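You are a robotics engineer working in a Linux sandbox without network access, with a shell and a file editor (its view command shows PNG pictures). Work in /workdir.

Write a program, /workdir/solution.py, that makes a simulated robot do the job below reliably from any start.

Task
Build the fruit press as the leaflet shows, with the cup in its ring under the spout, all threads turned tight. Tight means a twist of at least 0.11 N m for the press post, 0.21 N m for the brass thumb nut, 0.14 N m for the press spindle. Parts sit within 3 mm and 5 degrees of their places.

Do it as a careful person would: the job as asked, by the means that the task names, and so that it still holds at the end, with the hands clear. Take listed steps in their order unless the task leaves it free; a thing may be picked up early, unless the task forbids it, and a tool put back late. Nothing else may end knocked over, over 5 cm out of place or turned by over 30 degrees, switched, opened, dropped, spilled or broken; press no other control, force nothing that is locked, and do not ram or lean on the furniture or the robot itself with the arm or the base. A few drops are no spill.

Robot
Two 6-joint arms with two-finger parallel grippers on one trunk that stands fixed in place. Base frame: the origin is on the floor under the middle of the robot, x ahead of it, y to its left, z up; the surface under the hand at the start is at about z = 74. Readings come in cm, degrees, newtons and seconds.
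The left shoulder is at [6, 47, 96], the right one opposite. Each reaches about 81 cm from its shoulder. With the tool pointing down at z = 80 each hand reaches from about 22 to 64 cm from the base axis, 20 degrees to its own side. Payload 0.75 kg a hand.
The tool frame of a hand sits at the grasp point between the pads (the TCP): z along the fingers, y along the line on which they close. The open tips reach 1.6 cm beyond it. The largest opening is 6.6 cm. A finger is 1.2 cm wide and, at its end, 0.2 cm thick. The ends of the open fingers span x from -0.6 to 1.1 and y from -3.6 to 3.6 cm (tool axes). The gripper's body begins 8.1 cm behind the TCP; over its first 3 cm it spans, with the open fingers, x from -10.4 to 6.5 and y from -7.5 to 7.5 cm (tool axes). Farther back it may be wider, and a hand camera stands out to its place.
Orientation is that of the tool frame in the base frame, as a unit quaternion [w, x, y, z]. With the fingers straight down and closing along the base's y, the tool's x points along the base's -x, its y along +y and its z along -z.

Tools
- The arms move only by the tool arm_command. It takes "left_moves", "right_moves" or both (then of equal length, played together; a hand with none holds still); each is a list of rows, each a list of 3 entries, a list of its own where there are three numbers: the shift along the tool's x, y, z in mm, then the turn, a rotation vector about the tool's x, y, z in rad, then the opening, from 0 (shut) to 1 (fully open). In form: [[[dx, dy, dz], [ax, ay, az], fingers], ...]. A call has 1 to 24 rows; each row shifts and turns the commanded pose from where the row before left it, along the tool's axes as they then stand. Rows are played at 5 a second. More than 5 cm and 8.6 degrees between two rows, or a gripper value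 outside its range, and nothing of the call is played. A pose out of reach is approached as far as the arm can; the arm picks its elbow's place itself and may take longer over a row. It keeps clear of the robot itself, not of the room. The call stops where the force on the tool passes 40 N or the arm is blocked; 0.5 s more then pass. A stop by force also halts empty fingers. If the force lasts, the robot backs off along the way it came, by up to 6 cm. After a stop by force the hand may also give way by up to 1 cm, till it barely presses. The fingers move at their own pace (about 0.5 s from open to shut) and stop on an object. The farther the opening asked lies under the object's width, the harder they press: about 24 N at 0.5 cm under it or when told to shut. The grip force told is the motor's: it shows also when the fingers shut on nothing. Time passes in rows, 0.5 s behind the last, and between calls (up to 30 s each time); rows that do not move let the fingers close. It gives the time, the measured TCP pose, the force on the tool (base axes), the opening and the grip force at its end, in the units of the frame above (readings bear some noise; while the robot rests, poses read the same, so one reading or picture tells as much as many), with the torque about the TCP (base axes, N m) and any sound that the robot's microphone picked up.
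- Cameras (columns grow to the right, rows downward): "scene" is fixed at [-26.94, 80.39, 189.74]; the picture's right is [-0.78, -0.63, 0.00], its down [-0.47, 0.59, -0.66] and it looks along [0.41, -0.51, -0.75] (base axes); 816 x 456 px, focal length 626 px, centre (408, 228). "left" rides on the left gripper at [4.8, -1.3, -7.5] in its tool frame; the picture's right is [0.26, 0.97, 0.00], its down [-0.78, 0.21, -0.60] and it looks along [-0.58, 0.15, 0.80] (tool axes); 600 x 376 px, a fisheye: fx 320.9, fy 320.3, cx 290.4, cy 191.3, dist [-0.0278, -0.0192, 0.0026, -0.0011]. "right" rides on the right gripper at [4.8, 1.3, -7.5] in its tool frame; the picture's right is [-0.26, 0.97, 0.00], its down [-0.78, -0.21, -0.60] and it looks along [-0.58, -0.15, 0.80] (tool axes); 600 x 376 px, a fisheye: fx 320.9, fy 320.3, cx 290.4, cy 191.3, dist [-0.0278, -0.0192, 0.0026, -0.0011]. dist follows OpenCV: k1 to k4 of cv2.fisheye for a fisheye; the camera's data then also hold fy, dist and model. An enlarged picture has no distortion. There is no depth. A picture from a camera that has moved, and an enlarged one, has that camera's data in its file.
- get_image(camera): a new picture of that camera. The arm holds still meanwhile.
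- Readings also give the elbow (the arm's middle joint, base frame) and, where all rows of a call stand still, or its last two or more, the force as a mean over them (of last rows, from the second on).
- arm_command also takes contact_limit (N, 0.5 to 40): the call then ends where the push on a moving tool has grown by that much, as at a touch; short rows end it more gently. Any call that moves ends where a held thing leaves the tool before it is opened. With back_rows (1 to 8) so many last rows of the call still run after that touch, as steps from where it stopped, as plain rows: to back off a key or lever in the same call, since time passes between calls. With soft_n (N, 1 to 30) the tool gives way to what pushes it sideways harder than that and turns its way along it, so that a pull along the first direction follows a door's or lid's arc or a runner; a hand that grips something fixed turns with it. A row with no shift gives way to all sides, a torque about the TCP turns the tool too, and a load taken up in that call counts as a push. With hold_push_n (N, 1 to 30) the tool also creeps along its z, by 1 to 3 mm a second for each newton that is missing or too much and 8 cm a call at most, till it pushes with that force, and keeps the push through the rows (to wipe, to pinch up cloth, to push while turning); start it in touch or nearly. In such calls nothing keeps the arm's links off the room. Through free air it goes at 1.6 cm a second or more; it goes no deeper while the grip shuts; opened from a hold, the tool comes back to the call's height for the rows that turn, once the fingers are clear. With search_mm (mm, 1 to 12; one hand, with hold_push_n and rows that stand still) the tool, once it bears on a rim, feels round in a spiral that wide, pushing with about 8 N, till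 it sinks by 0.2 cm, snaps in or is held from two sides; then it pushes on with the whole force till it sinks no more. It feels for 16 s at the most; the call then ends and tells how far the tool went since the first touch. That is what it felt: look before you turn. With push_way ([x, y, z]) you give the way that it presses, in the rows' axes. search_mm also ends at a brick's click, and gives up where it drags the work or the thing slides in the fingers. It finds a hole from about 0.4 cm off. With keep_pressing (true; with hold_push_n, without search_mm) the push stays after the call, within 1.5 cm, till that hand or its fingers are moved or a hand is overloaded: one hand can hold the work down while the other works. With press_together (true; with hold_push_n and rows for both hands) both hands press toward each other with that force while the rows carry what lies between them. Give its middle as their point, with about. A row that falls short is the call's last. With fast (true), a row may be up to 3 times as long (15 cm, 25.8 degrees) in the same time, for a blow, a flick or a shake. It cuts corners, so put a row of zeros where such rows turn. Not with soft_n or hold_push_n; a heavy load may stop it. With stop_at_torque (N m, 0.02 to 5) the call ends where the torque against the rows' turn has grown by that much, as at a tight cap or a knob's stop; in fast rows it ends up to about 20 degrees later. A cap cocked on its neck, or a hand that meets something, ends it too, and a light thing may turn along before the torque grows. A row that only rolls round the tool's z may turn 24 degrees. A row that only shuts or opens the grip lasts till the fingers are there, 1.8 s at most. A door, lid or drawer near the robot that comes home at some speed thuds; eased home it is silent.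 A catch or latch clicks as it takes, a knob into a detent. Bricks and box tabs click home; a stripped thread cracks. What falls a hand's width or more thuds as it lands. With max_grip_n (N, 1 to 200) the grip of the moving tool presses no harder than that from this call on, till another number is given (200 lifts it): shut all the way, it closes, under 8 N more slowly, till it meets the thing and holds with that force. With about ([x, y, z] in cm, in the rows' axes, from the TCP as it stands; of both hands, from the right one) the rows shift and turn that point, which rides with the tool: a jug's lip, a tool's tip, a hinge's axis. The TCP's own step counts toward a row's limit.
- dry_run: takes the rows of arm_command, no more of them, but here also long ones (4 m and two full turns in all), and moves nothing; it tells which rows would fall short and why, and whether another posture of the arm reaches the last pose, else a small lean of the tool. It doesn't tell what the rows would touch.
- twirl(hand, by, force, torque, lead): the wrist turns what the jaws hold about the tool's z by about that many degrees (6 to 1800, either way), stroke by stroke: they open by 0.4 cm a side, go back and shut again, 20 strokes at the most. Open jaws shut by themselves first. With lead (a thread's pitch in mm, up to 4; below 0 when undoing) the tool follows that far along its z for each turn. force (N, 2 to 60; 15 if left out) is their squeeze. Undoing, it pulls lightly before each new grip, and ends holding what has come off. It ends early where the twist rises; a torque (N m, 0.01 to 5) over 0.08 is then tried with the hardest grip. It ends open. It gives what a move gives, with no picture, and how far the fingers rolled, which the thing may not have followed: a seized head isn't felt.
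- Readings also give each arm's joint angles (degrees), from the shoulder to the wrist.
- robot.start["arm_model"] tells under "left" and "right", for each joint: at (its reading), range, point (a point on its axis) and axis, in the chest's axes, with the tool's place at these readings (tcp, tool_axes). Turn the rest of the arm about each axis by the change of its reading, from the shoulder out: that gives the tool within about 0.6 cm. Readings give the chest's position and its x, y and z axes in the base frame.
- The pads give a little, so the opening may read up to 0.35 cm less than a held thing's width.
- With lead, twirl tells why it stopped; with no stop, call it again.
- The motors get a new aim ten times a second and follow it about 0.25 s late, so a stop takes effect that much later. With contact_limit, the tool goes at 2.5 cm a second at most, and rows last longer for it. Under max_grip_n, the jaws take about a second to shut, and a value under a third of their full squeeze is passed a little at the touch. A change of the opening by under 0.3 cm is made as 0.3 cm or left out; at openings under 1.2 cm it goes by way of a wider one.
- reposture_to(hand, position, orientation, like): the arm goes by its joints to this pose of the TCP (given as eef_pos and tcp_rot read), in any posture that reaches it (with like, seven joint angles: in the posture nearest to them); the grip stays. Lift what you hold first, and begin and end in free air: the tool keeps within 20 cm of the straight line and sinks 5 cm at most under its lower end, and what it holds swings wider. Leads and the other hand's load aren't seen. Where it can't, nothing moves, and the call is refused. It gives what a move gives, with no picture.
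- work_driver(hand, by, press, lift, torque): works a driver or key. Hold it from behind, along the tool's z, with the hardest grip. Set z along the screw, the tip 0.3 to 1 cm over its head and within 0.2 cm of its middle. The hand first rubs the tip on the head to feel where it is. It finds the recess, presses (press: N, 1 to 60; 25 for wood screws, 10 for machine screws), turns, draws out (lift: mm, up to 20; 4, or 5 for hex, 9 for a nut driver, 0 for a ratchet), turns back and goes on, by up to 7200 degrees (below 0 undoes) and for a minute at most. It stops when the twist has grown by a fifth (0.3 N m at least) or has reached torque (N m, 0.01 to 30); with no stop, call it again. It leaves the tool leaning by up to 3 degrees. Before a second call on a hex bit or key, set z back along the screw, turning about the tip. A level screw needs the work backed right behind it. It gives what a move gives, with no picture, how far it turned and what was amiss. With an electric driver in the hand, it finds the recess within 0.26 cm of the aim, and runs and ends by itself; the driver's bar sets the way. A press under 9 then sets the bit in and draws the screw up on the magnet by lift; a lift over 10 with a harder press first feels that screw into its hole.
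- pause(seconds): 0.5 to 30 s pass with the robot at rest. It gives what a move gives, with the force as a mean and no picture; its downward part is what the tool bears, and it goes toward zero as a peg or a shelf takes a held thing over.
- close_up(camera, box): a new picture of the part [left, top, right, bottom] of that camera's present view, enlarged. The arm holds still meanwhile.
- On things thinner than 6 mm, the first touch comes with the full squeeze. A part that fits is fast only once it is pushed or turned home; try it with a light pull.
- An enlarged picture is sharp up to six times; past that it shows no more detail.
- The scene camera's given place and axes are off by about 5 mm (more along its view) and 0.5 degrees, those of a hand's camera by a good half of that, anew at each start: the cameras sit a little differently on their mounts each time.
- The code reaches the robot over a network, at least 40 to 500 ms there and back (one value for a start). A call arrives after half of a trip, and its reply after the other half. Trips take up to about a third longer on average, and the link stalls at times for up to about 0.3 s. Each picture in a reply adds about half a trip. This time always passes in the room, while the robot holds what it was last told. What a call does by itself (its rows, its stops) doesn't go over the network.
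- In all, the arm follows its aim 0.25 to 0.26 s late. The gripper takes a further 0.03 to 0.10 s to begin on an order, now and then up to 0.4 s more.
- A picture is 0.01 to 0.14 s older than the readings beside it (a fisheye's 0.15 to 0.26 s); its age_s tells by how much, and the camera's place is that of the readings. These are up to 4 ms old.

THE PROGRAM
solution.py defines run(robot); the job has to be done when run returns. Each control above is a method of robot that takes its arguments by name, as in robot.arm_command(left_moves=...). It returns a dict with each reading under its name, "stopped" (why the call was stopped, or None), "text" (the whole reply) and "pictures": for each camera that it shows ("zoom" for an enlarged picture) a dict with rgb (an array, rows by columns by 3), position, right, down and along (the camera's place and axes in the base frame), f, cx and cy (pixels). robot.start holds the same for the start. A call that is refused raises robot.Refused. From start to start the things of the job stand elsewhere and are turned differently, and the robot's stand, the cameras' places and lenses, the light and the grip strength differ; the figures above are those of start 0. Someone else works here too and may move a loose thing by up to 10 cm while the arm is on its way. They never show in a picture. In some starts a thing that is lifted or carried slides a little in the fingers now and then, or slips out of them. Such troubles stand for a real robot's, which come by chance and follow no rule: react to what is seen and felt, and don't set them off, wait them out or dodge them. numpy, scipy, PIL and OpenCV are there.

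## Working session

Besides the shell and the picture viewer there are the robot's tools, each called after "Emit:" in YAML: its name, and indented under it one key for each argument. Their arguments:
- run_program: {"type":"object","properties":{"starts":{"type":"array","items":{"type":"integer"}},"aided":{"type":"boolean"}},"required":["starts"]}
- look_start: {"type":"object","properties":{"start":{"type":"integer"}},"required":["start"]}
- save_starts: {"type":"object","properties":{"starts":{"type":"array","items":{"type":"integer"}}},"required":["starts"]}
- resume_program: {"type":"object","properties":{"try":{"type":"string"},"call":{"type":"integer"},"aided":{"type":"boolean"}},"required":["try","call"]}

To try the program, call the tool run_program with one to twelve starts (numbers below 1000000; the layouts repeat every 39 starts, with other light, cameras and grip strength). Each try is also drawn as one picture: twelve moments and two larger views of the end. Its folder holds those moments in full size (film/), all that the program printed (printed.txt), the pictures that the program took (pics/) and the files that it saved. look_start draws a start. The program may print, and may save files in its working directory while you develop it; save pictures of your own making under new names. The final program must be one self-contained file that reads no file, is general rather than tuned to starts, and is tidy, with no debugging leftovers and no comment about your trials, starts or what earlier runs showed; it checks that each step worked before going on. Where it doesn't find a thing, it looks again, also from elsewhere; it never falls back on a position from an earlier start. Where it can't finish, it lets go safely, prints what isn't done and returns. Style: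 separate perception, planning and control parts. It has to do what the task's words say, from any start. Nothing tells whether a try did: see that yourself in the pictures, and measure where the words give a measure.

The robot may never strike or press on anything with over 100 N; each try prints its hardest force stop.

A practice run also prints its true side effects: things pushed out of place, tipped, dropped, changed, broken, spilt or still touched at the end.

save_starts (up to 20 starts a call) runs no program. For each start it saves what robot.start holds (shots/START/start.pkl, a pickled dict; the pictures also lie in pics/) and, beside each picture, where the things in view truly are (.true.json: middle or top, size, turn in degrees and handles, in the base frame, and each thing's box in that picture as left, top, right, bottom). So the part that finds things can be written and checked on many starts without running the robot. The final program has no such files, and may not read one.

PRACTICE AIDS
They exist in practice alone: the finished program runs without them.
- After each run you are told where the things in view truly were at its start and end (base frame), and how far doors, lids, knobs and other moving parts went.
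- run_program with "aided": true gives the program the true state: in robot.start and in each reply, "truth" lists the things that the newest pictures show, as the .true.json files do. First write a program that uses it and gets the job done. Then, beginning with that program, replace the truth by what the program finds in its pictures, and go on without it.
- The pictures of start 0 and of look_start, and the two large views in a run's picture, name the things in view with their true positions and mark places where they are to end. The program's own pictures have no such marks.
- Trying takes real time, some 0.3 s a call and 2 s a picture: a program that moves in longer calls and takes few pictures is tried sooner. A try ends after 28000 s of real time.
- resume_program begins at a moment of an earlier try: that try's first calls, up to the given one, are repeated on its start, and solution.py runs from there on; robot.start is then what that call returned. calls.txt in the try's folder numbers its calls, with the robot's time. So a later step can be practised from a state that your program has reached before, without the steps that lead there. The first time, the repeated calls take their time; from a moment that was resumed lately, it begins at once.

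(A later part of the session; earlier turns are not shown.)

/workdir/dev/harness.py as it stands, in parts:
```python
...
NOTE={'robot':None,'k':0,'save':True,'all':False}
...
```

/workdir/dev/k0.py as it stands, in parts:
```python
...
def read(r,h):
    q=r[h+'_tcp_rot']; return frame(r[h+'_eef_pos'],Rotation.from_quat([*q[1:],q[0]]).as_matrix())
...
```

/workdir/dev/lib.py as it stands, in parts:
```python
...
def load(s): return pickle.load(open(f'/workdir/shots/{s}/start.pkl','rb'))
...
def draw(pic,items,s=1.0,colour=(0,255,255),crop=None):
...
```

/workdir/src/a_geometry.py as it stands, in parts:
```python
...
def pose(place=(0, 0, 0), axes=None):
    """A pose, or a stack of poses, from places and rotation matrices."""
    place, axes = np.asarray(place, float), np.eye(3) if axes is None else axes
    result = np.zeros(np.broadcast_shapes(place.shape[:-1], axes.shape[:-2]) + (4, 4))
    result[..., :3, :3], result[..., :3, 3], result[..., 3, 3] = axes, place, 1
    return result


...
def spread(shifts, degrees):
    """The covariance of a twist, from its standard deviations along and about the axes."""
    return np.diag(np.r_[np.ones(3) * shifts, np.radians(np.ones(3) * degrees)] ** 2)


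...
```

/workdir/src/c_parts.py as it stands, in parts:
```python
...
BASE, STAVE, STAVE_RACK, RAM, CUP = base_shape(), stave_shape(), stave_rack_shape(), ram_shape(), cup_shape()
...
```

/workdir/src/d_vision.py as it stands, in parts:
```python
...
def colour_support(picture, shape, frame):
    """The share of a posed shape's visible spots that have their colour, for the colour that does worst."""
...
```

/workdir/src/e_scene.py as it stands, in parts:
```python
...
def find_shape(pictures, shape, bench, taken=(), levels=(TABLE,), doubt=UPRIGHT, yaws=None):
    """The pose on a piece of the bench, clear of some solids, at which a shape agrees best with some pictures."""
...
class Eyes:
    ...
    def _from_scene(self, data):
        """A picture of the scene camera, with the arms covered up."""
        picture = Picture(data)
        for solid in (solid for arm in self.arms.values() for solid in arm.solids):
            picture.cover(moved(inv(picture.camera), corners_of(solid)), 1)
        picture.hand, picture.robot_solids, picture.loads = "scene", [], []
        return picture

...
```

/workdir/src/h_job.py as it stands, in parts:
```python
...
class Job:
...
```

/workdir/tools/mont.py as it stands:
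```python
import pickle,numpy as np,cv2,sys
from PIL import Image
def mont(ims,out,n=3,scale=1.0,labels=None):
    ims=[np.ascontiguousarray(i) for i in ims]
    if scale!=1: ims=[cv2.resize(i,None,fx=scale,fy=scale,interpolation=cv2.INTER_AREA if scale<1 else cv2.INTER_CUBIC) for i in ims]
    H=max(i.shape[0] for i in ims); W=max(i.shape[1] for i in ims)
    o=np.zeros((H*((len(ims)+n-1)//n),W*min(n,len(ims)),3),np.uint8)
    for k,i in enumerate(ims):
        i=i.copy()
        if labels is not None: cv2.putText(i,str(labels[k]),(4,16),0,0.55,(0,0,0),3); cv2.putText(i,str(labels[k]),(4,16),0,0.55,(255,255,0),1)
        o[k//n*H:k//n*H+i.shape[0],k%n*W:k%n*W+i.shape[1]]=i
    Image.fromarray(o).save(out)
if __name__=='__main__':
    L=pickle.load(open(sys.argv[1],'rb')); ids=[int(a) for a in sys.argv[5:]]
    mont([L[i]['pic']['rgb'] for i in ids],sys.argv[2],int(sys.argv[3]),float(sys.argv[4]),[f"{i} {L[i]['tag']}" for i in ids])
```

Emit:
run_program:
  starts: [0,7,25,29,8,35,34,14,1,2,4,5]
  aided: true

```text
start 0: the program ran to its end; ended at 239 s after 78 calls; force stops 0; side effects: none; picture: runs/035_start0/film.png
truly, at the start (base frame, cm): oak stave middle [44.0, 48.4, 79.7], turned -76.0 degrees; oak stave middle [45.1, 44.3, 79.7], turned -76.0 degrees; oak stave middle [46.1, 40.3, 79.7], turned -76.0 degrees; oak stave middle [47.2, 36.2, 79.7], turned -76.0 degrees; oak stave middle [48.2, 32.1, 79.7], turned -76.0 degrees; oak stave middle [49.5, 49.8, 79.7], turned -76.0 degrees; oak stave middle [50.5, 45.7, 79.7], turned -76.0 degrees; oak stave middle [51.5, 41.7, 79.7], turned -76.0 degrees; oak stave middle [52.6, 37.6, 79.7], turned -76.0 degrees; oak stave middle [53.6, 33.5, 79.7], turned -76.0 degrees; basket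 hoop middle [51.3, -21.3, 74.8], turned 102.0 degrees; pressing ram middle [30.8, 37.5, 79.6], turned -67.0 degrees; press yoke middle [25.4, -22.2, 75.0], turned -88.0 degrees; enamel juice cup middle [33.9, 51.6, 75.7], turned -143.0 degrees; press post middle [33.6, -12.8, 83.7], turned -89.0 degrees; brass thumb nut middle [33.7, -17.7, 77.5], turned -89.0 degrees
truly, at the end (base frame, cm): oak stave middle [44.0, 48.4, 79.7], turned -76.0 degrees; oak stave middle [45.1, 44.3, 79.7], turned -76.0 degrees; oak stave middle [46.1, 40.3, 79.7], turned -76.0 degrees; oak stave middle [47.2, 36.2, 79.7], turned -76.0 degrees; oak stave middle [48.2, 32.1, 79.7], turned -76.0 degrees; oak stave middle [49.5, 49.8, 79.7], turned -76.0 degrees; oak stave middle [50.5, 45.7, 79.7], turned -76.0 degrees; oak stave middle [51.5, 41.7, 79.7], turned -76.0 degrees; oak stave middle [52.6, 37.6, 79.7], turned -76.0 degrees; oak stave middle [53.6, 33.5, 79.7], turned -76.0 degrees; basket hoop middle [51.3, -21.3, 74.8], turned 102.0 degrees; pressing ram middle [30.8, 37.5, 79.6], turned -67.0 degrees; press yoke middle [25.4, -22.2, 75.0], turned -88.0 degrees; enamel juice cup middle [33.9, 51.6, 75.7], turned -143.0 degrees; press post middle [33.6, -12.8, 83.7], turned -89.0 degrees; brass thumb nut middle [33.7, -17.7, 77.5], turned -89.0 degrees
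11 t 172.7

start 7: the program ran to its end; ended at 221 s after 76 calls; force stops 0; side effects: none; picture: runs/035_start7/film.png
truly, at the start (base frame, cm): oak stave middle [38.5, 37.2, 79.7], turned -77.0 degrees; oak stave middle [39.4, 33.1, 79.7], turned -77.0 degrees; oak stave middle [40.4, 29.1, 79.7], turned -77.0 degrees; oak stave middle [41.4, 25.0, 79.7], turned -77.0 degrees; oak stave middle [42.3, 20.9, 79.7], turned -77.0 degrees; oak stave middle [43.9, 38.5, 79.7], turned -77.0 degrees; oak stave middle [44.9, 34.4, 79.7], turned -77.0 degrees; oak stave middle [45.9, 30.3, 79.7], turned -77.0 degrees; oak stave middle [46.8, 26.2, 79.7], turned -77.0 degrees; oak stave middle [47.8, 22.1, 79.7], turned -77.0 degrees; basket hoop middle [48.9, -23.2, 74.8], turned 61.0 degrees; pressing ram middle [27.1, 22.3, 79.6], turned -93.0 degrees; press yoke middle [25.0, -27.5, 75.0], turned -88.0 degrees; enamel juice cup middle [29.9, 45.4, 75.7], turned -17.0 degrees; press post middle [33.3, -17.2, 83.7], turned -93.0 degrees; brass thumb nut middle [33.0, -22.1, 77.5], turned -93.0 degrees
truly, at the end (base frame, cm): oak stave middle [38.5, 37.2, 79.7], turned -77.0 degrees; oak stave middle [39.4, 33.1, 79.7], turned -77.0 degrees; oak stave middle [40.4, 29.1, 79.7], turned -77.0 degrees; oak stave middle [41.4, 25.0, 79.7], turned -77.0 degrees; oak stave middle [42.3, 20.9, 79.7], turned -77.0 degrees; oak stave middle [43.9, 38.5, 79.7], turned -77.0 degrees; oak stave middle [44.9, 34.4, 79.7], turned -77.0 degrees; oak stave middle [45.9, 30.3, 79.7], turned -77.0 degrees; oak stave middle [46.8, 26.2, 79.7], turned -77.0 degrees; oak stave middle [47.8, 22.1, 79.7], turned -77.0 degrees; basket hoop middle [48.9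, -23.2, 74.8], turned 61.0 degrees; pressing ram middle [27.1, 22.3, 79.6], turned -93.0 degrees; press yoke middle [25.0, -27.5, 75.0], turned -88.0 degrees; enamel juice cup middle [29.9, 45.4, 75.7], turned -17.0 degrees; press post middle [33.3, -17.2, 83.7], turned -93.0 degrees; brass thumb nut middle [33.0, -22.1, 77.5], turned -93.0 degrees
11 t 156.2

start 25: the program ran to its end; ended at 202 s after 74 calls; force stops 0; side effects: none; picture: runs/035_start25/film.png
truly, at the start (base frame, cm): oak stave middle [60.8, 45.8, 79.7], turned -125.0 degrees; oak stave middle [58.4, 42.3, 79.7], turned -125.0 degrees; oak stave middle [56.0, 38.8, 79.7], turned -125.0 degrees; oak stave middle [53.6, 35.4, 79.7], turned -125.0 degrees; oak stave middle [51.2, 31.9, 79.7], turned -125.0 degrees; oak stave middle [65.4, 42.6, 79.7], turned -125.0 degrees; oak stave middle [63.0, 39.1, 79.7], turned -125.0 degrees; oak stave middle [60.6, 35.7, 79.7], turned -125.0 degrees; oak stave middle [58.2, 32.2, 79.7], turned -125.0 degrees; oak stave middle [55.8, 28.7, 79.7], turned -125.0 degrees; basket hoop middle [58.0, -14.0, 74.8], turned 17.0 degrees; pressing ram middle [32.9, 46.5, 79.6], turned -103.0 degrees; press yoke middle [32.6, -21.9, 75.0], turned -89.0 degrees; enamel juice cup middle [56.6, 55.7, 75.7], turned 153.0 degrees; press post middle [38.8, -9.9, 83.7], turned -89.0 degrees; brass thumb nut middle [38.9, -14.8, 77.5], turned -89.0 degrees
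truly, at the end (base frame, cm): oak stave middle [60.8, 45.8, 79.7], turned -125.0 degrees; oak stave middle [58.4, 42.3, 79.7], turned -125.0 degrees; oak stave middle [56.0, 38.8, 79.7], turned -125.0 degrees; oak stave middle [53.6, 35.4, 79.7], turned -125.0 degrees; oak stave middle [51.2, 31.9, 79.7], turned -125.0 degrees; oak stave middle [65.4, 42.6, 79.7], turned -125.0 degrees; oak stave middle [63.0, 39.1, 79.7], turned -125.0 degrees; oak stave middle [60.6, 35.7, 79.7], turned -125.0 degrees; oak stave middle [58.2, 32.2, 79.7], turned -125.0 degrees; oak stave middle [55.8, 28.7, 79.7], turned -125.0 degrees; basket hoop middle [58.0, -14.0, 74.8], turned 17.0 degrees; pressing ram middle [32.9, 46.5, 79.6], turned -103.0 degrees; press yoke middle [32.6, -21.9, 75.0], turned -89.0 degrees; enamel juice cup middle [56.6, 55.7, 75.7], turned 153.0 degrees; press post middle [38.8, -9.9, 83.7], turned -89.0 degrees; brass thumb nut middle [38.9, -14.8, 77.5], turned -89.0 degrees
11 t 140.3

start 29: the program ran to its end; ended at 211 s after 78 calls; force stops 0; side effects: none; picture: runs/035_start29/film.png
truly, at the start (base frame, cm): oak stave middle [49.6, 48.1, 79.7], turned -87.0 degrees; oak stave middle [49.8, 43.9, 79.7], turned -87.0 degrees; oak stave middle [50.1, 39.7, 79.7], turned -87.0 degrees; oak stave middle [50.4, 35.5, 79.7], turned -87.0 degrees; oak stave middle [50.6, 31.3, 79.7], turned -87.0 degrees; oak stave middle [55.2, 48.4, 79.7], turned -87.0 degrees; oak stave middle [55.4, 44.2, 79.7], turned -87.0 degrees; oak stave middle [55.7, 40.0, 79.7], turned -87.0 degrees; oak stave middle [55.9, 35.8, 79.7], turned -87.0 degrees; oak stave middle [56.2, 31.6, 79.7], turned -87.0 degrees; basket hoop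 middle [57.6, -17.7, 74.8], turned 11.0 degrees; pressing ram middle [34.5, 34.4, 79.6], turned -59.0 degrees; press yoke middle [29.6, -24.0, 75.0], turned -85.0 degrees; enamel juice cup middle [40.5, 49.3, 75.7], turned 94.0 degrees; press post middle [38.0, -7.7, 83.7], turned -85.0 degrees; brass thumb nut middle [38.4, -12.5, 77.5], turned -85.0 degrees
truly, at the end (base frame, cm): oak stave middle [49.6, 48.1, 79.7], turned -87.0 degrees; oak stave middle [49.8, 43.9, 79.7], turned -87.0 degrees; oak stave middle [50.1, 39.7, 79.7], turned -87.0 degrees; oak stave middle [50.4, 35.5, 79.7], turned -87.0 degrees; oak stave middle [50.6, 31.3, 79.7], turned -87.0 degrees; oak stave middle [55.2, 48.4, 79.7], turned -87.0 degrees; oak stave middle [55.4, 44.2, 79.7], turned -87.0 degrees; oak stave middle [55.7, 40.0, 79.7], turned -87.0 degrees; oak stave middle [55.9, 35.8, 79.7], turned -87.0 degrees; oak stave middle [56.2, 31.6, 79.7], turned -87.0 degrees; basket hoop middle [57.6, -17.7, 74.8], turned 11.0 degrees; pressing ram middle [34.5, 34.4, 79.6], turned -59.0 degrees; press yoke middle [29.6, -24.0, 75.0], turned -85.0 degrees; enamel juice cup middle [40.5, 49.3, 75.7], turned 94.0 degrees; press post middle [38.0, -7.7, 83.7], turned -85.0 degrees; brass thumb nut middle [38.4, -12.5, 77.5], turned -85.0 degrees
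11 t 147.7

start 8: the program ran to its end; ended at 214 s after 77 calls; force stops 0; side effects: none; picture: runs/035_start8/film.png
truly, at the start (base frame, cm): oak stave middle [60.8, 41.1, 79.7], turned -105.0 degrees; oak stave middle [59.7, 37.1, 79.7], turned -105.0 degrees; oak stave middle [58.6, 33.0, 79.7], turned -105.0 degrees; oak stave middle [57.5, 29.0, 79.7], turned -105.0 degrees; oak stave middle [56.3, 24.9, 79.7], turned -105.0 degrees; oak stave middle [66.2, 39.6, 79.7], turned -105.0 degrees; oak stave middle [65.1, 35.6, 79.7], turned -105.0 degrees; oak stave middle [64.0, 31.5, 79.7], turned -105.0 degrees; oak stave middle [62.9, 27.5, 79.7], turned -105.0 degrees; oak stave middle [61.7, 23.4, 79.7], turned -105.0 degrees; basket hoop middle [61.6, -30.9, 74.8], turned -92.0 degrees; pressing ram middle [41.3, 26.2, 79.6], turned -95.0 degrees; press yoke middle [36.6, -26.1, 75.0], turned -84.0 degrees; enamel juice cup middle [36.3, 41.1, 75.7], turned 119.0 degrees; press post middle [46.0, -13.3, 83.7], turned -91.0 degrees; brass thumb nut middle [45.9, -18.2, 77.5], turned -91.0 degrees
truly, at the end (base frame, cm): oak stave middle [60.8, 41.1, 79.7], turned -105.0 degrees; oak stave middle [59.7, 37.1, 79.7], turned -105.0 degrees; oak stave middle [58.6, 33.0, 79.7], turned -105.0 degrees; oak stave middle [57.5, 29.0, 79.7], turned -105.0 degrees; oak stave middle [56.3, 24.9, 79.7], turned -105.0 degrees; oak stave middle [66.2, 39.6, 79.7], turned -105.0 degrees; oak stave middle [65.1, 35.6, 79.7], turned -105.0 degrees; oak stave middle [64.0, 31.5, 79.7], turned -105.0 degrees; oak stave middle [62.9, 27.5, 79.7], turned -105.0 degrees; oak stave middle [61.7, 23.4, 79.7], turned -105.0 degrees; basket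 hoop middle [61.6, -30.9, 74.8], turned -92.0 degrees; pressing ram middle [41.3, 26.2, 79.6], turned -95.0 degrees; press yoke middle [36.6, -26.1, 75.0], turned -84.0 degrees; enamel juice cup middle [36.3, 41.1, 75.7], turned 119.0 degrees; press post middle [46.0, -13.3, 83.7], turned -91.0 degrees; brass thumb nut middle [45.9, -18.2, 77.5], turned -91.0 degrees
11 t 164.9

start 35: the program crashed; ended at 158 s after 64 calls; force stops 0; side effects: none; picture: runs/035_start35/film.png
truly, at the start (base frame, cm): oak stave middle [46.1, 47.1, 79.7], turned -101.0 degrees; oak stave middle [45.3, 43.0, 79.7], turned -101.0 degrees; oak stave middle [44.5, 38.9, 79.7], turned -101.0 degrees; oak stave middle [43.8, 34.7, 79.7], turned -101.0 degrees; oak stave middle [43.0, 30.6, 79.7], turned -101.0 degrees; oak stave middle [51.6, 46.1, 79.7], turned -101.0 degrees; oak stave middle [50.8, 42.0, 79.7], turned -101.0 degrees; oak stave middle [50.1, 37.9, 79.7], turned -101.0 degrees; oak stave middle [49.3, 33.7, 79.7], turned -101.0 degrees; oak stave middle [48.5, 29.6, 79.7], turned -101.0 degrees; basket hoop middle [44.7, -27.6, 74.8], turned 177.0 degrees; pressing ram middle [27.4, 28.8, 79.6], turned -111.0 degrees; press yoke middle [24.4, -20.1, 75.0], turned -89.0 degrees; enamel juice cup middle [31.0, 42.8, 75.7], turned -119.0 degrees; press post middle [32.3, -10.5, 83.7], turned -90.0 degrees; brass thumb nut middle [32.2, -15.4, 77.5], turned -90.0 degrees
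truly, at the end (base frame, cm): oak stave middle [46.1, 47.1, 79.7], turned -101.0 degrees; oak stave middle [45.3, 43.0, 79.7], turned -101.0 degrees; oak stave middle [44.5, 38.9, 79.7], turned -101.0 degrees; oak stave middle [43.8, 34.7, 79.7], turned -101.0 degrees; oak stave middle [43.0, 30.6, 79.7], turned -101.0 degrees; oak stave middle [51.6, 46.1, 79.7], turned -101.0 degrees; oak stave middle [50.8, 42.0, 79.7], turned -101.0 degrees; oak stave middle [50.1, 37.9, 79.7], turned -101.0 degrees; oak stave middle [49.3, 33.7, 79.7], turned -101.0 degrees; oak stave middle [48.5, 29.6, 79.7], turned -101.0 degrees; basket hoop middle [44.7, -27.6, 74.8], turned 177.0 degrees; pressing ram middle [27.4, 28.8, 79.6], turned -111.0 degrees; press yoke middle [24.4, -20.1, 75.0], turned -89.0 degrees; enamel juice cup middle [31.0, 42.8, 75.7], turned -119.0 degrees; press post middle [32.3, -10.5, 83.7], turned -90.0 degrees; brass thumb nut middle [32.2, -15.4, 77.5], turned -90.0 degrees
Traceback (most recent call last):
ValueError: not enough values to unpack (expected 2, got 0)

During handling of the above exception, another exception occurred:

Traceback (most recent call last):
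  File "solution.py", line 2264, in run
    try: job.survey()
         ~~~~~~~~~~^^
  File "solution.py", line 1885, in survey
    pictures += [self.eyes.overlook(moved(world.press, (x, y, 0)), 20) for x, y in overlooked]
                 ~~~~~~~~~~~~~~~~~~^^^^^^^^^^^^^^^^^^^^^^^^^^^^^^^^^^^
  File "solution.py", line 1167, in overlook
    picture.anchored = inv(self.press_in_scene) @ picture.stated
                       ~~~^^^^^^^^^^^^^^^^^^^^^
numpy.linalg.LinAlgError: 0-dimensional array given. Array must be at least two-dimensional

start 34: the program ran to its end; ended at 215 s after 71 calls; force stops 0; side effects: none; picture: runs/035_start34/film.png
truly, at the start (base frame, cm): oak stave middle [39.5, 52.5, 79.7], turned -92.0 degrees; oak stave middle [39.4, 48.3, 79.7], turned -92.0 degrees; oak stave middle [39.3, 44.1, 79.7], turned -92.0 degrees; oak stave middle [39.2, 39.9, 79.7], turned -92.0 degrees; oak stave middle [39.1, 35.7, 79.7], turned -92.0 degrees; oak stave middle [45.1, 52.3, 79.7], turned -92.0 degrees; oak stave middle [45.0, 48.1, 79.7], turned -92.0 degrees; oak stave middle [44.9, 43.9, 79.7], turned -92.0 degrees; oak stave middle [44.8, 39.7, 79.7], turned -92.0 degrees; oak stave middle [44.7, 35.5, 79.7], turned -92.0 degrees; basket hoop middle [51.4, -10.1, 74.8], turned 174.0 degrees; pressing ram middle [27.9, 40.1, 79.6], turned -108.0 degrees; press yoke middle [24.8, -15.2, 75.0], turned -84.0 degrees; enamel juice cup middle [39.2, 63.2, 75.7], turned 60.0 degrees; press post middle [33.4, -6.0, 83.7], turned -91.0 degrees; brass thumb nut middle [33.4, -10.9, 77.5], turned -91.0 degrees
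truly, at the end (base frame, cm): oak stave middle [39.5, 52.5, 79.7], turned -92.0 degrees; oak stave middle [39.4, 48.3, 79.7], turned -92.0 degrees; oak stave middle [39.3, 44.1, 79.7], turned -92.0 degrees; oak stave middle [39.2, 39.9, 79.7], turned -92.0 degrees; oak stave middle [39.1, 35.7, 79.7], turned -92.0 degrees; oak stave middle [45.1, 52.3, 79.7], turned -92.0 degrees; oak stave middle [45.0, 48.1, 79.7], turned -92.0 degrees; oak stave middle [44.9, 43.9, 79.7], turned -92.0 degrees; oak stave middle [44.8, 39.7, 79.7], turned -92.0 degrees; oak stave middle [44.7, 35.5, 79.7], turned -92.0 degrees; basket hoop middle [51.4, -10.1, 74.8], turned 174.0 degrees; pressing ram middle [27.9, 40.1, 79.6], turned -108.0 degrees; press yoke middle [24.8, -15.2, 75.0], turned -84.0 degrees; enamel juice cup middle [39.2, 63.2, 75.7], turned 60.0 degrees; press post middle [33.4, -6.0, 83.7], turned -91.0 degrees; brass thumb nut middle [33.4, -10.9, 77.5], turned -91.0 degrees
11 t 166.0

start 14: the program ran to its end; ended at 226 s after 83 calls; force stops 0; side effects: none; picture: runs/035_start14/film.png
truly, at the start (base frame, cm): oak stave middle [60.4, 40.8, 79.7], turned -92.0 degrees; oak stave middle [60.2, 36.6, 79.7], turned -92.0 degrees; oak stave middle [60.0, 32.4, 79.7], turned -92.0 degrees; oak stave middle [59.9, 28.2, 79.7], turned -92.0 degrees; oak stave middle [59.7, 24.0, 79.7], turned -92.0 degrees; oak stave middle [66.0, 40.6, 79.7], turned -92.0 degrees; oak stave middle [65.8, 36.4, 79.7], turned -92.0 degrees; oak stave middle [65.6, 32.2, 79.7], turned -92.0 degrees; oak stave middle [65.5, 28.0, 79.7], turned -92.0 degrees; oak stave middle [65.3, 23.8, 79.7], turned -92.0 degrees; basket hoop middle [67.2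, -31.6, 74.8], turned 1.0 degrees; pressing ram middle [54.8, 54.3, 79.6], turned 178.0 degrees; press yoke middle [40.4, -24.5, 75.0], turned 87.0 degrees; enamel juice cup middle [46.6, 43.8, 75.7], turned -125.0 degrees; press post middle [51.7, -13.9, 83.7], turned -92.0 degrees; brass thumb nut middle [51.5, -18.8, 77.5], turned -92.0 degrees
truly, at the end (base frame, cm): oak stave middle [60.4, 40.8, 79.7], turned -92.0 degrees; oak stave middle [60.2, 36.6, 79.7], turned -92.0 degrees; oak stave middle [60.0, 32.4, 79.7], turned -92.0 degrees; oak stave middle [59.9, 28.2, 79.7], turned -92.0 degrees; oak stave middle [59.7, 24.0, 79.7], turned -92.0 degrees; oak stave middle [66.0, 40.6, 79.7], turned -92.0 degrees; oak stave middle [65.8, 36.4, 79.7], turned -92.0 degrees; oak stave middle [65.6, 32.2, 79.7], turned -92.0 degrees; oak stave middle [65.5, 28.0, 79.7], turned -92.0 degrees; oak stave middle [65.3, 23.8, 79.7], turned -92.0 degrees; basket hoop middle [67.2, -31.6, 74.8], turned 1.0 degrees; pressing ram middle [54.8, 54.3, 79.6], turned 178.0 degrees; press yoke middle [40.4, -24.5, 75.0], turned 87.0 degrees; enamel juice cup middle [46.6, 43.8, 75.7], turned -125.0 degrees; press post middle [51.7, -13.9, 83.7], turned -92.0 degrees; brass thumb nut middle [51.5, -18.8, 77.5], turned -92.0 degrees
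11 t 163.9

start 1: the program ran to its end; ended at 244 s after 80 calls; force stops 0; side effects: none; picture: runs/035_start1/film.png
truly, at the start (base frame, cm): oak stave middle [52.5, 43.4, 79.7], turned -88.0 degrees; oak stave middle [52.7, 39.2, 79.7], turned -88.0 degrees; oak stave middle [52.9, 35.0, 79.7], turned -88.0 degrees; oak stave middle [53.1, 30.8, 79.7], turned -88.0 degrees; oak stave middle [53.3, 26.6, 79.7], turned -88.0 degrees; oak stave middle [58.1, 43.6, 79.7], turned -88.0 degrees; oak stave middle [58.3, 39.4, 79.7], turned -88.0 degrees; oak stave middle [58.5, 35.2, 79.7], turned -88.0 degrees; oak stave middle [58.7, 31.0, 79.7], turned -88.0 degrees; oak stave middle [58.9, 26.8, 79.7], turned -88.0 degrees; basket hoop middle [49.6, -24.5, 74.8], turned 5.0 degrees; pressing ram middle [38.6, 28.9, 79.6], turned -51.0 degrees; press yoke middle [28.9, -33.1, 75.0], turned -87.0 degrees; enamel juice cup middle [41.5, 41.6, 75.7], turned 64.0 degrees; press post middle [37.3, -14.6, 83.7], turned -91.0 degrees; brass thumb nut middle [37.2, -19.5, 77.5], turned -91.0 degrees
truly, at the end (base frame, cm): oak stave middle [52.5, 43.4, 79.7], turned -88.0 degrees; oak stave middle [52.7, 39.2, 79.7], turned -88.0 degrees; oak stave middle [52.9, 35.0, 79.7], turned -88.0 degrees; oak stave middle [53.1, 30.8, 79.7], turned -88.0 degrees; oak stave middle [53.3, 26.6, 79.7], turned -88.0 degrees; oak stave middle [58.1, 43.6, 79.7], turned -88.0 degrees; oak stave middle [58.3, 39.4, 79.7], turned -88.0 degrees; oak stave middle [58.5, 35.2, 79.7], turned -88.0 degrees; oak stave middle [58.7, 31.0, 79.7], turned -88.0 degrees; oak stave middle [58.9, 26.8, 79.7], turned -88.0 degrees; basket hoop middle [49.6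, -24.5, 74.8], turned 5.0 degrees; pressing ram middle [38.6, 28.9, 79.6], turned -51.0 degrees; press yoke middle [28.9, -33.1, 75.0], turned -87.0 degrees; enamel juice cup middle [41.5, 41.6, 75.7], turned 64.0 degrees; press post middle [37.3, -14.6, 83.7], turned -91.0 degrees; brass thumb nut middle [37.2, -19.5, 77.5], turned -91.0 degrees
11 t 175.3

start 2: the program ran to its end; ended at 192 s after 70 calls; force stops 0; side effects: none; picture: runs/035_start2/film.png
truly, at the start (base frame, cm): oak stave middle [41.9, 44.4, 79.7], turned -83.0 degrees; oak stave middle [42.4, 40.2, 79.7], turned -83.0 degrees; oak stave middle [43.0, 36.1, 79.7], turned -83.0 degrees; oak stave middle [43.5, 31.9, 79.7], turned -83.0 degrees; oak stave middle [44.0, 27.7, 79.7], turned -83.0 degrees; oak stave middle [47.5, 45.1, 79.7], turned -83.0 degrees; oak stave middle [48.0, 40.9, 79.7], turned -83.0 degrees; oak stave middle [48.5, 36.8, 79.7], turned -83.0 degrees; oak stave middle [49.0, 32.6, 79.7], turned -83.0 degrees; oak stave middle [49.5, 28.4, 79.7], turned -83.0 degrees; basket hoop middle [51.6, -19.8, 74.8], turned 2.0 degrees; pressing ram middle [30.0, 25.2, 79.6], turned 8.0 degrees; press yoke middle [30.9, -23.2, 75.0], turned -90.0 degrees; enamel juice cup middle [61.0, 39.1, 75.7], turned -21.0 degrees; press post middle [38.2, -16.1, 83.7], turned -91.0 degrees; brass thumb nut middle [38.1, -21.0, 77.5], turned -91.0 degrees
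truly, at the end (base frame, cm): oak stave middle [41.9, 44.4, 79.7], turned -83.0 degrees; oak stave middle [42.4, 40.2, 79.7], turned -83.0 degrees; oak stave middle [43.0, 36.1, 79.7], turned -83.0 degrees; oak stave middle [43.5, 31.9, 79.7], turned -83.0 degrees; oak stave middle [44.0, 27.7, 79.7], turned -83.0 degrees; oak stave middle [47.5, 45.1, 79.7], turned -83.0 degrees; oak stave middle [48.0, 40.9, 79.7], turned -83.0 degrees; oak stave middle [48.5, 36.8, 79.7], turned -83.0 degrees; oak stave middle [49.0, 32.6, 79.7], turned -83.0 degrees; oak stave middle [49.5, 28.4, 79.7], turned -83.0 degrees; basket hoop middle [51.6, -19.8, 74.8], turned 2.0 degrees; pressing ram middle [30.0, 25.2, 79.6], turned 8.0 degrees; press yoke middle [30.9, -23.2, 75.0], turned -90.0 degrees; enamel juice cup middle [61.0, 39.1, 75.7], turned -21.0 degrees; press post middle [38.2, -16.1, 83.7], turned -91.0 degrees; brass thumb nut middle [38.1, -21.0, 77.5], turned -91.0 degrees
11 t 142.2

start 4: the program ran to its end; ended at 199 s after 76 calls; force stops 0; side effects: none; picture: runs/035_start4/film.png
truly, at the start (base frame, cm): oak stave middle [40.7, 35.2, 79.7], turned -89.0 degrees; oak stave middle [40.8, 31.0, 79.7], turned -89.0 degrees; oak stave middle [40.9, 26.8, 79.7], turned -89.0 degrees; oak stave middle [41.0, 22.6, 79.7], turned -89.0 degrees; oak stave middle [41.1, 18.4, 79.7], turned -89.0 degrees; oak stave middle [46.3, 35.3, 79.7], turned -89.0 degrees; oak stave middle [46.4, 31.1, 79.7], turned -89.0 degrees; oak stave middle [46.5, 26.9, 79.7], turned -89.0 degrees; oak stave middle [46.6, 22.7, 79.7], turned -89.0 degrees; oak stave middle [46.7, 18.5, 79.7], turned -89.0 degrees; basket hoop middle [51.3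, -39.5, 74.8], turned -2.0 degrees; pressing ram middle [29.3, 22.6, 79.6], turned 177.0 degrees; press yoke middle [25.1, -32.8, 75.0], turned -89.0 degrees; enamel juice cup middle [28.9, 36.3, 75.7], turned 48.0 degrees; press post middle [37.4, -20.3, 83.7], turned -93.0 degrees; brass thumb nut middle [37.2, -25.2, 77.5], turned -93.0 degrees
truly, at the end (base frame, cm): oak stave middle [40.7, 35.2, 79.7], turned -89.0 degrees; oak stave middle [40.8, 31.0, 79.7], turned -89.0 degrees; oak stave middle [40.9, 26.8, 79.7], turned -89.0 degrees; oak stave middle [41.0, 22.6, 79.7], turned -89.0 degrees; oak stave middle [41.1, 18.4, 79.7], turned -89.0 degrees; oak stave middle [46.3, 35.3, 79.7], turned -89.0 degrees; oak stave middle [46.4, 31.1, 79.7], turned -89.0 degrees; oak stave middle [46.5, 26.9, 79.7], turned -89.0 degrees; oak stave middle [46.6, 22.7, 79.7], turned -89.0 degrees; oak stave middle [46.7, 18.5, 79.7], turned -89.0 degrees; basket hoop middle [51.3, -39.5, 74.8], turned -2.0 degrees; pressing ram middle [29.3, 22.6, 79.6], turned 177.0 degrees; press yoke middle [25.1, -32.8, 75.0], turned -89.0 degrees; enamel juice cup middle [28.9, 36.3, 75.7], turned 48.0 degrees; press post middle [37.4, -20.3, 83.7], turned -93.0 degrees; brass thumb nut middle [37.2, -25.2, 77.5], turned -93.0 degrees
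11 t 137.6

start 5: the program crashed; ended at 164 s after 66 calls; force stops 0; side effects: none; picture: runs/035_start5/film.png
truly, at the start (base frame, cm): oak stave middle [55.1, 40.2, 79.7], turned -113.0 degrees; oak stave middle [53.4, 36.4, 79.7], turned -113.0 degrees; oak stave middle [51.8, 32.5, 79.7], turned -113.0 degrees; oak stave middle [50.1, 28.7, 79.7], turned -113.0 degrees; oak stave middle [48.4, 24.8, 79.7], turned -113.0 degrees; oak stave middle [60.2, 38.0, 79.7], turned -113.0 degrees; oak stave middle [58.6, 34.2, 79.7], turned -113.0 degrees; oak stave middle [56.9, 30.3, 79.7], turned -113.0 degrees; oak stave middle [55.2, 26.4, 79.7], turned -113.0 degrees; oak stave middle [53.6, 22.6, 79.7], turned -113.0 degrees; basket hoop middle [60.4, -24.2, 74.8], turned 15.0 degrees; pressing ram middle [37.5, 20.5, 79.6], turned 14.0 degrees; press yoke middle [35.3, -28.5, 75.0], turned -91.0 degrees; enamel juice cup middle [40.6, 37.7, 75.7], turned -3.0 degrees; press post middle [44.6, -20.5, 83.7], turned -96.0 degrees; brass thumb nut middle [44.1, -25.4, 77.5], turned -96.0 degrees
truly, at the end (base frame, cm): oak stave middle [55.1, 40.2, 79.7], turned -113.0 degrees; oak stave middle [53.4, 36.4, 79.7], turned -113.0 degrees; oak stave middle [51.8, 32.5, 79.7], turned -113.0 degrees; oak stave middle [50.1, 28.7, 79.7], turned -113.0 degrees; oak stave middle [48.4, 24.8, 79.7], turned -113.0 degrees; oak stave middle [60.2, 38.0, 79.7], turned -113.0 degrees; oak stave middle [58.6, 34.2, 79.7], turned -113.0 degrees; oak stave middle [56.9, 30.3, 79.7], turned -113.0 degrees; oak stave middle [55.2, 26.4, 79.7], turned -113.0 degrees; oak stave middle [53.6, 22.6, 79.7], turned -113.0 degrees; basket hoop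 middle [60.4, -24.2, 74.8], turned 15.0 degrees; pressing ram middle [37.5, 20.5, 79.6], turned 14.0 degrees; press yoke middle [35.3, -28.5, 75.0], turned -91.0 degrees; enamel juice cup middle [40.6, 37.7, 75.7], turned -3.0 degrees; press post middle [44.6, -20.5, 83.7], turned -96.0 degrees; brass thumb nut middle [44.1, -25.4, 77.5], turned -96.0 degrees
Traceback (most recent call last):
ValueError: not enough values to unpack (expected 2, got 0)

During handling of the above exception, another exception occurred:

Traceback (most recent call last):
  File "solution.py", line 2264, in run
    try: job.survey()
         ~~~~~~~~~~^^
  File "solution.py", line 1885, in survey
    pictures += [self.eyes.overlook(moved(world.press, (x, y, 0)), 20) for x, y in overlooked]
                 ~~~~~~~~~~~~~~~~~~^^^^^^^^^^^^^^^^^^^^^^^^^^^^^^^^^^^
  File "solution.py", line 1167, in overlook
    picture.anchored = inv(self.press_in_scene) @ picture.stated
                       ~~~^^^^^^^^^^^^^^^^^^^^^
numpy.linalg.LinAlgError: 0-dimensional array given. Array must be at least two-dimensional
```

```bash
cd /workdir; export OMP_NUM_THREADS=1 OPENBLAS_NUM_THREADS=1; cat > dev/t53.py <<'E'
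exec(open('/workdir/dev/lib.py').read())
NOTE['save']=False; ims=[]; B=pickle.load(open('dev/bases.pkl','rb'))
for s in range(39):
    class R: start=load(s)
    job=Job(R); e=job.eyes; pic=e._from_scene(R.start['pictures']['scene'])
    f=find_shape([pic], BASE, np.array([(25, -25), (72, 35)]), doubt=spread([1, 1, 0.3], [0.4, 0.4, 3]), yaws=np.arange(-20, 21, 4.0))
    print(s,'%.2f %.2f'%(f.support,f.share),f.pose[:2,3].round(0),'c%.2f'%colour_support(pic,BASE,f.pose),end=' | ')
    if f.support<0.56: ims.append(draw(pic,[(BASE,f.pose)],2,crop=400))
if ims: cv2.imwrite('/tmp/m.png',np.hstack(ims[:5])[...,::-1])
E
python dev/t53.py
```

```text
0 0.57 0.48 [41. 10.] c0.57 | 1 0.65 0.35 [47.  5.] c0.74 | 2 0.59 0.87 [46.  4.] c0.55 | 3 0.62 0.50 [41. -1.] c0.67 | 4 0.60 0.32 [41.  1.] c0.69 | 5 0.44 0.87 [50. -1.] c0.36 | 6 0.65 0.29 [45.  0.] c0.87 | 7 0.68 0.35 [40.  1.] c0.83 | 8 0.67 0.70 [50.  4.] c0.62 | 9 0.56 0.85 [52.  0.] c0.51 | 10 0.64 0.25 [46. 17.] c1.00 | 11 0.70 0.86 [56.  6.] c0.69 | 12 0.57 0.85 [46. 10.] c0.51 | 13 0.78 0.84 [47.  5.] c0.73 | 14 0.79 0.85 [55.  6.] c0.78 | 15 0.71 0.86 [47.  9.] c0.68 | 16 0.31 0.34 [50. 11.] c0.50 | 17 0.57 0.70 [57. 10.] c0.54 | 18 0.64 0.58 [46.  5.] c0.66 | 19 0.80 0.87 [52. -5.] c0.76 | 20 0.72 0.43 [46.  7.] c0.82 | 21 0.81 0.85 [52.  5.] c0.82 | 22 0.46 0.64 [56. -5.] c0.40 | 23 0.77 0.85 [46.  5.] c0.75 | 24 0.58 0.68 [54. 11.] c0.58 | 25 0.73 0.85 [45. 10.] c0.70 | 26 0.48 0.58 [50. 11.] c0.45 | 27 0.68 0.32 [42.  0.] c0.76 | 28 0.73 0.58 [53.  0.] c0.82 | 29 0.69 0.78 [45.  9.] c0.73 | 30 0.46 0.16 [51. 15.] c0.94 | 31 0.65 0.51 [56.  8.] c0.83 | 32 0.54 0.38 [41. -3.] c0.62 | 33 0.55 0.85 [51. 15.] c0.49 | 34 0.70 0.62 [40. 15.] c0.70 | 35 0.48 0.86 [41.  8.] c0.43 | 36 0.62 0.26 [41.  4.] c0.80 | 37 0.57 0.38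 [46. 10.] c0.61 | 38 0.78 0.88 [57. 14.] c0.86 | 
```

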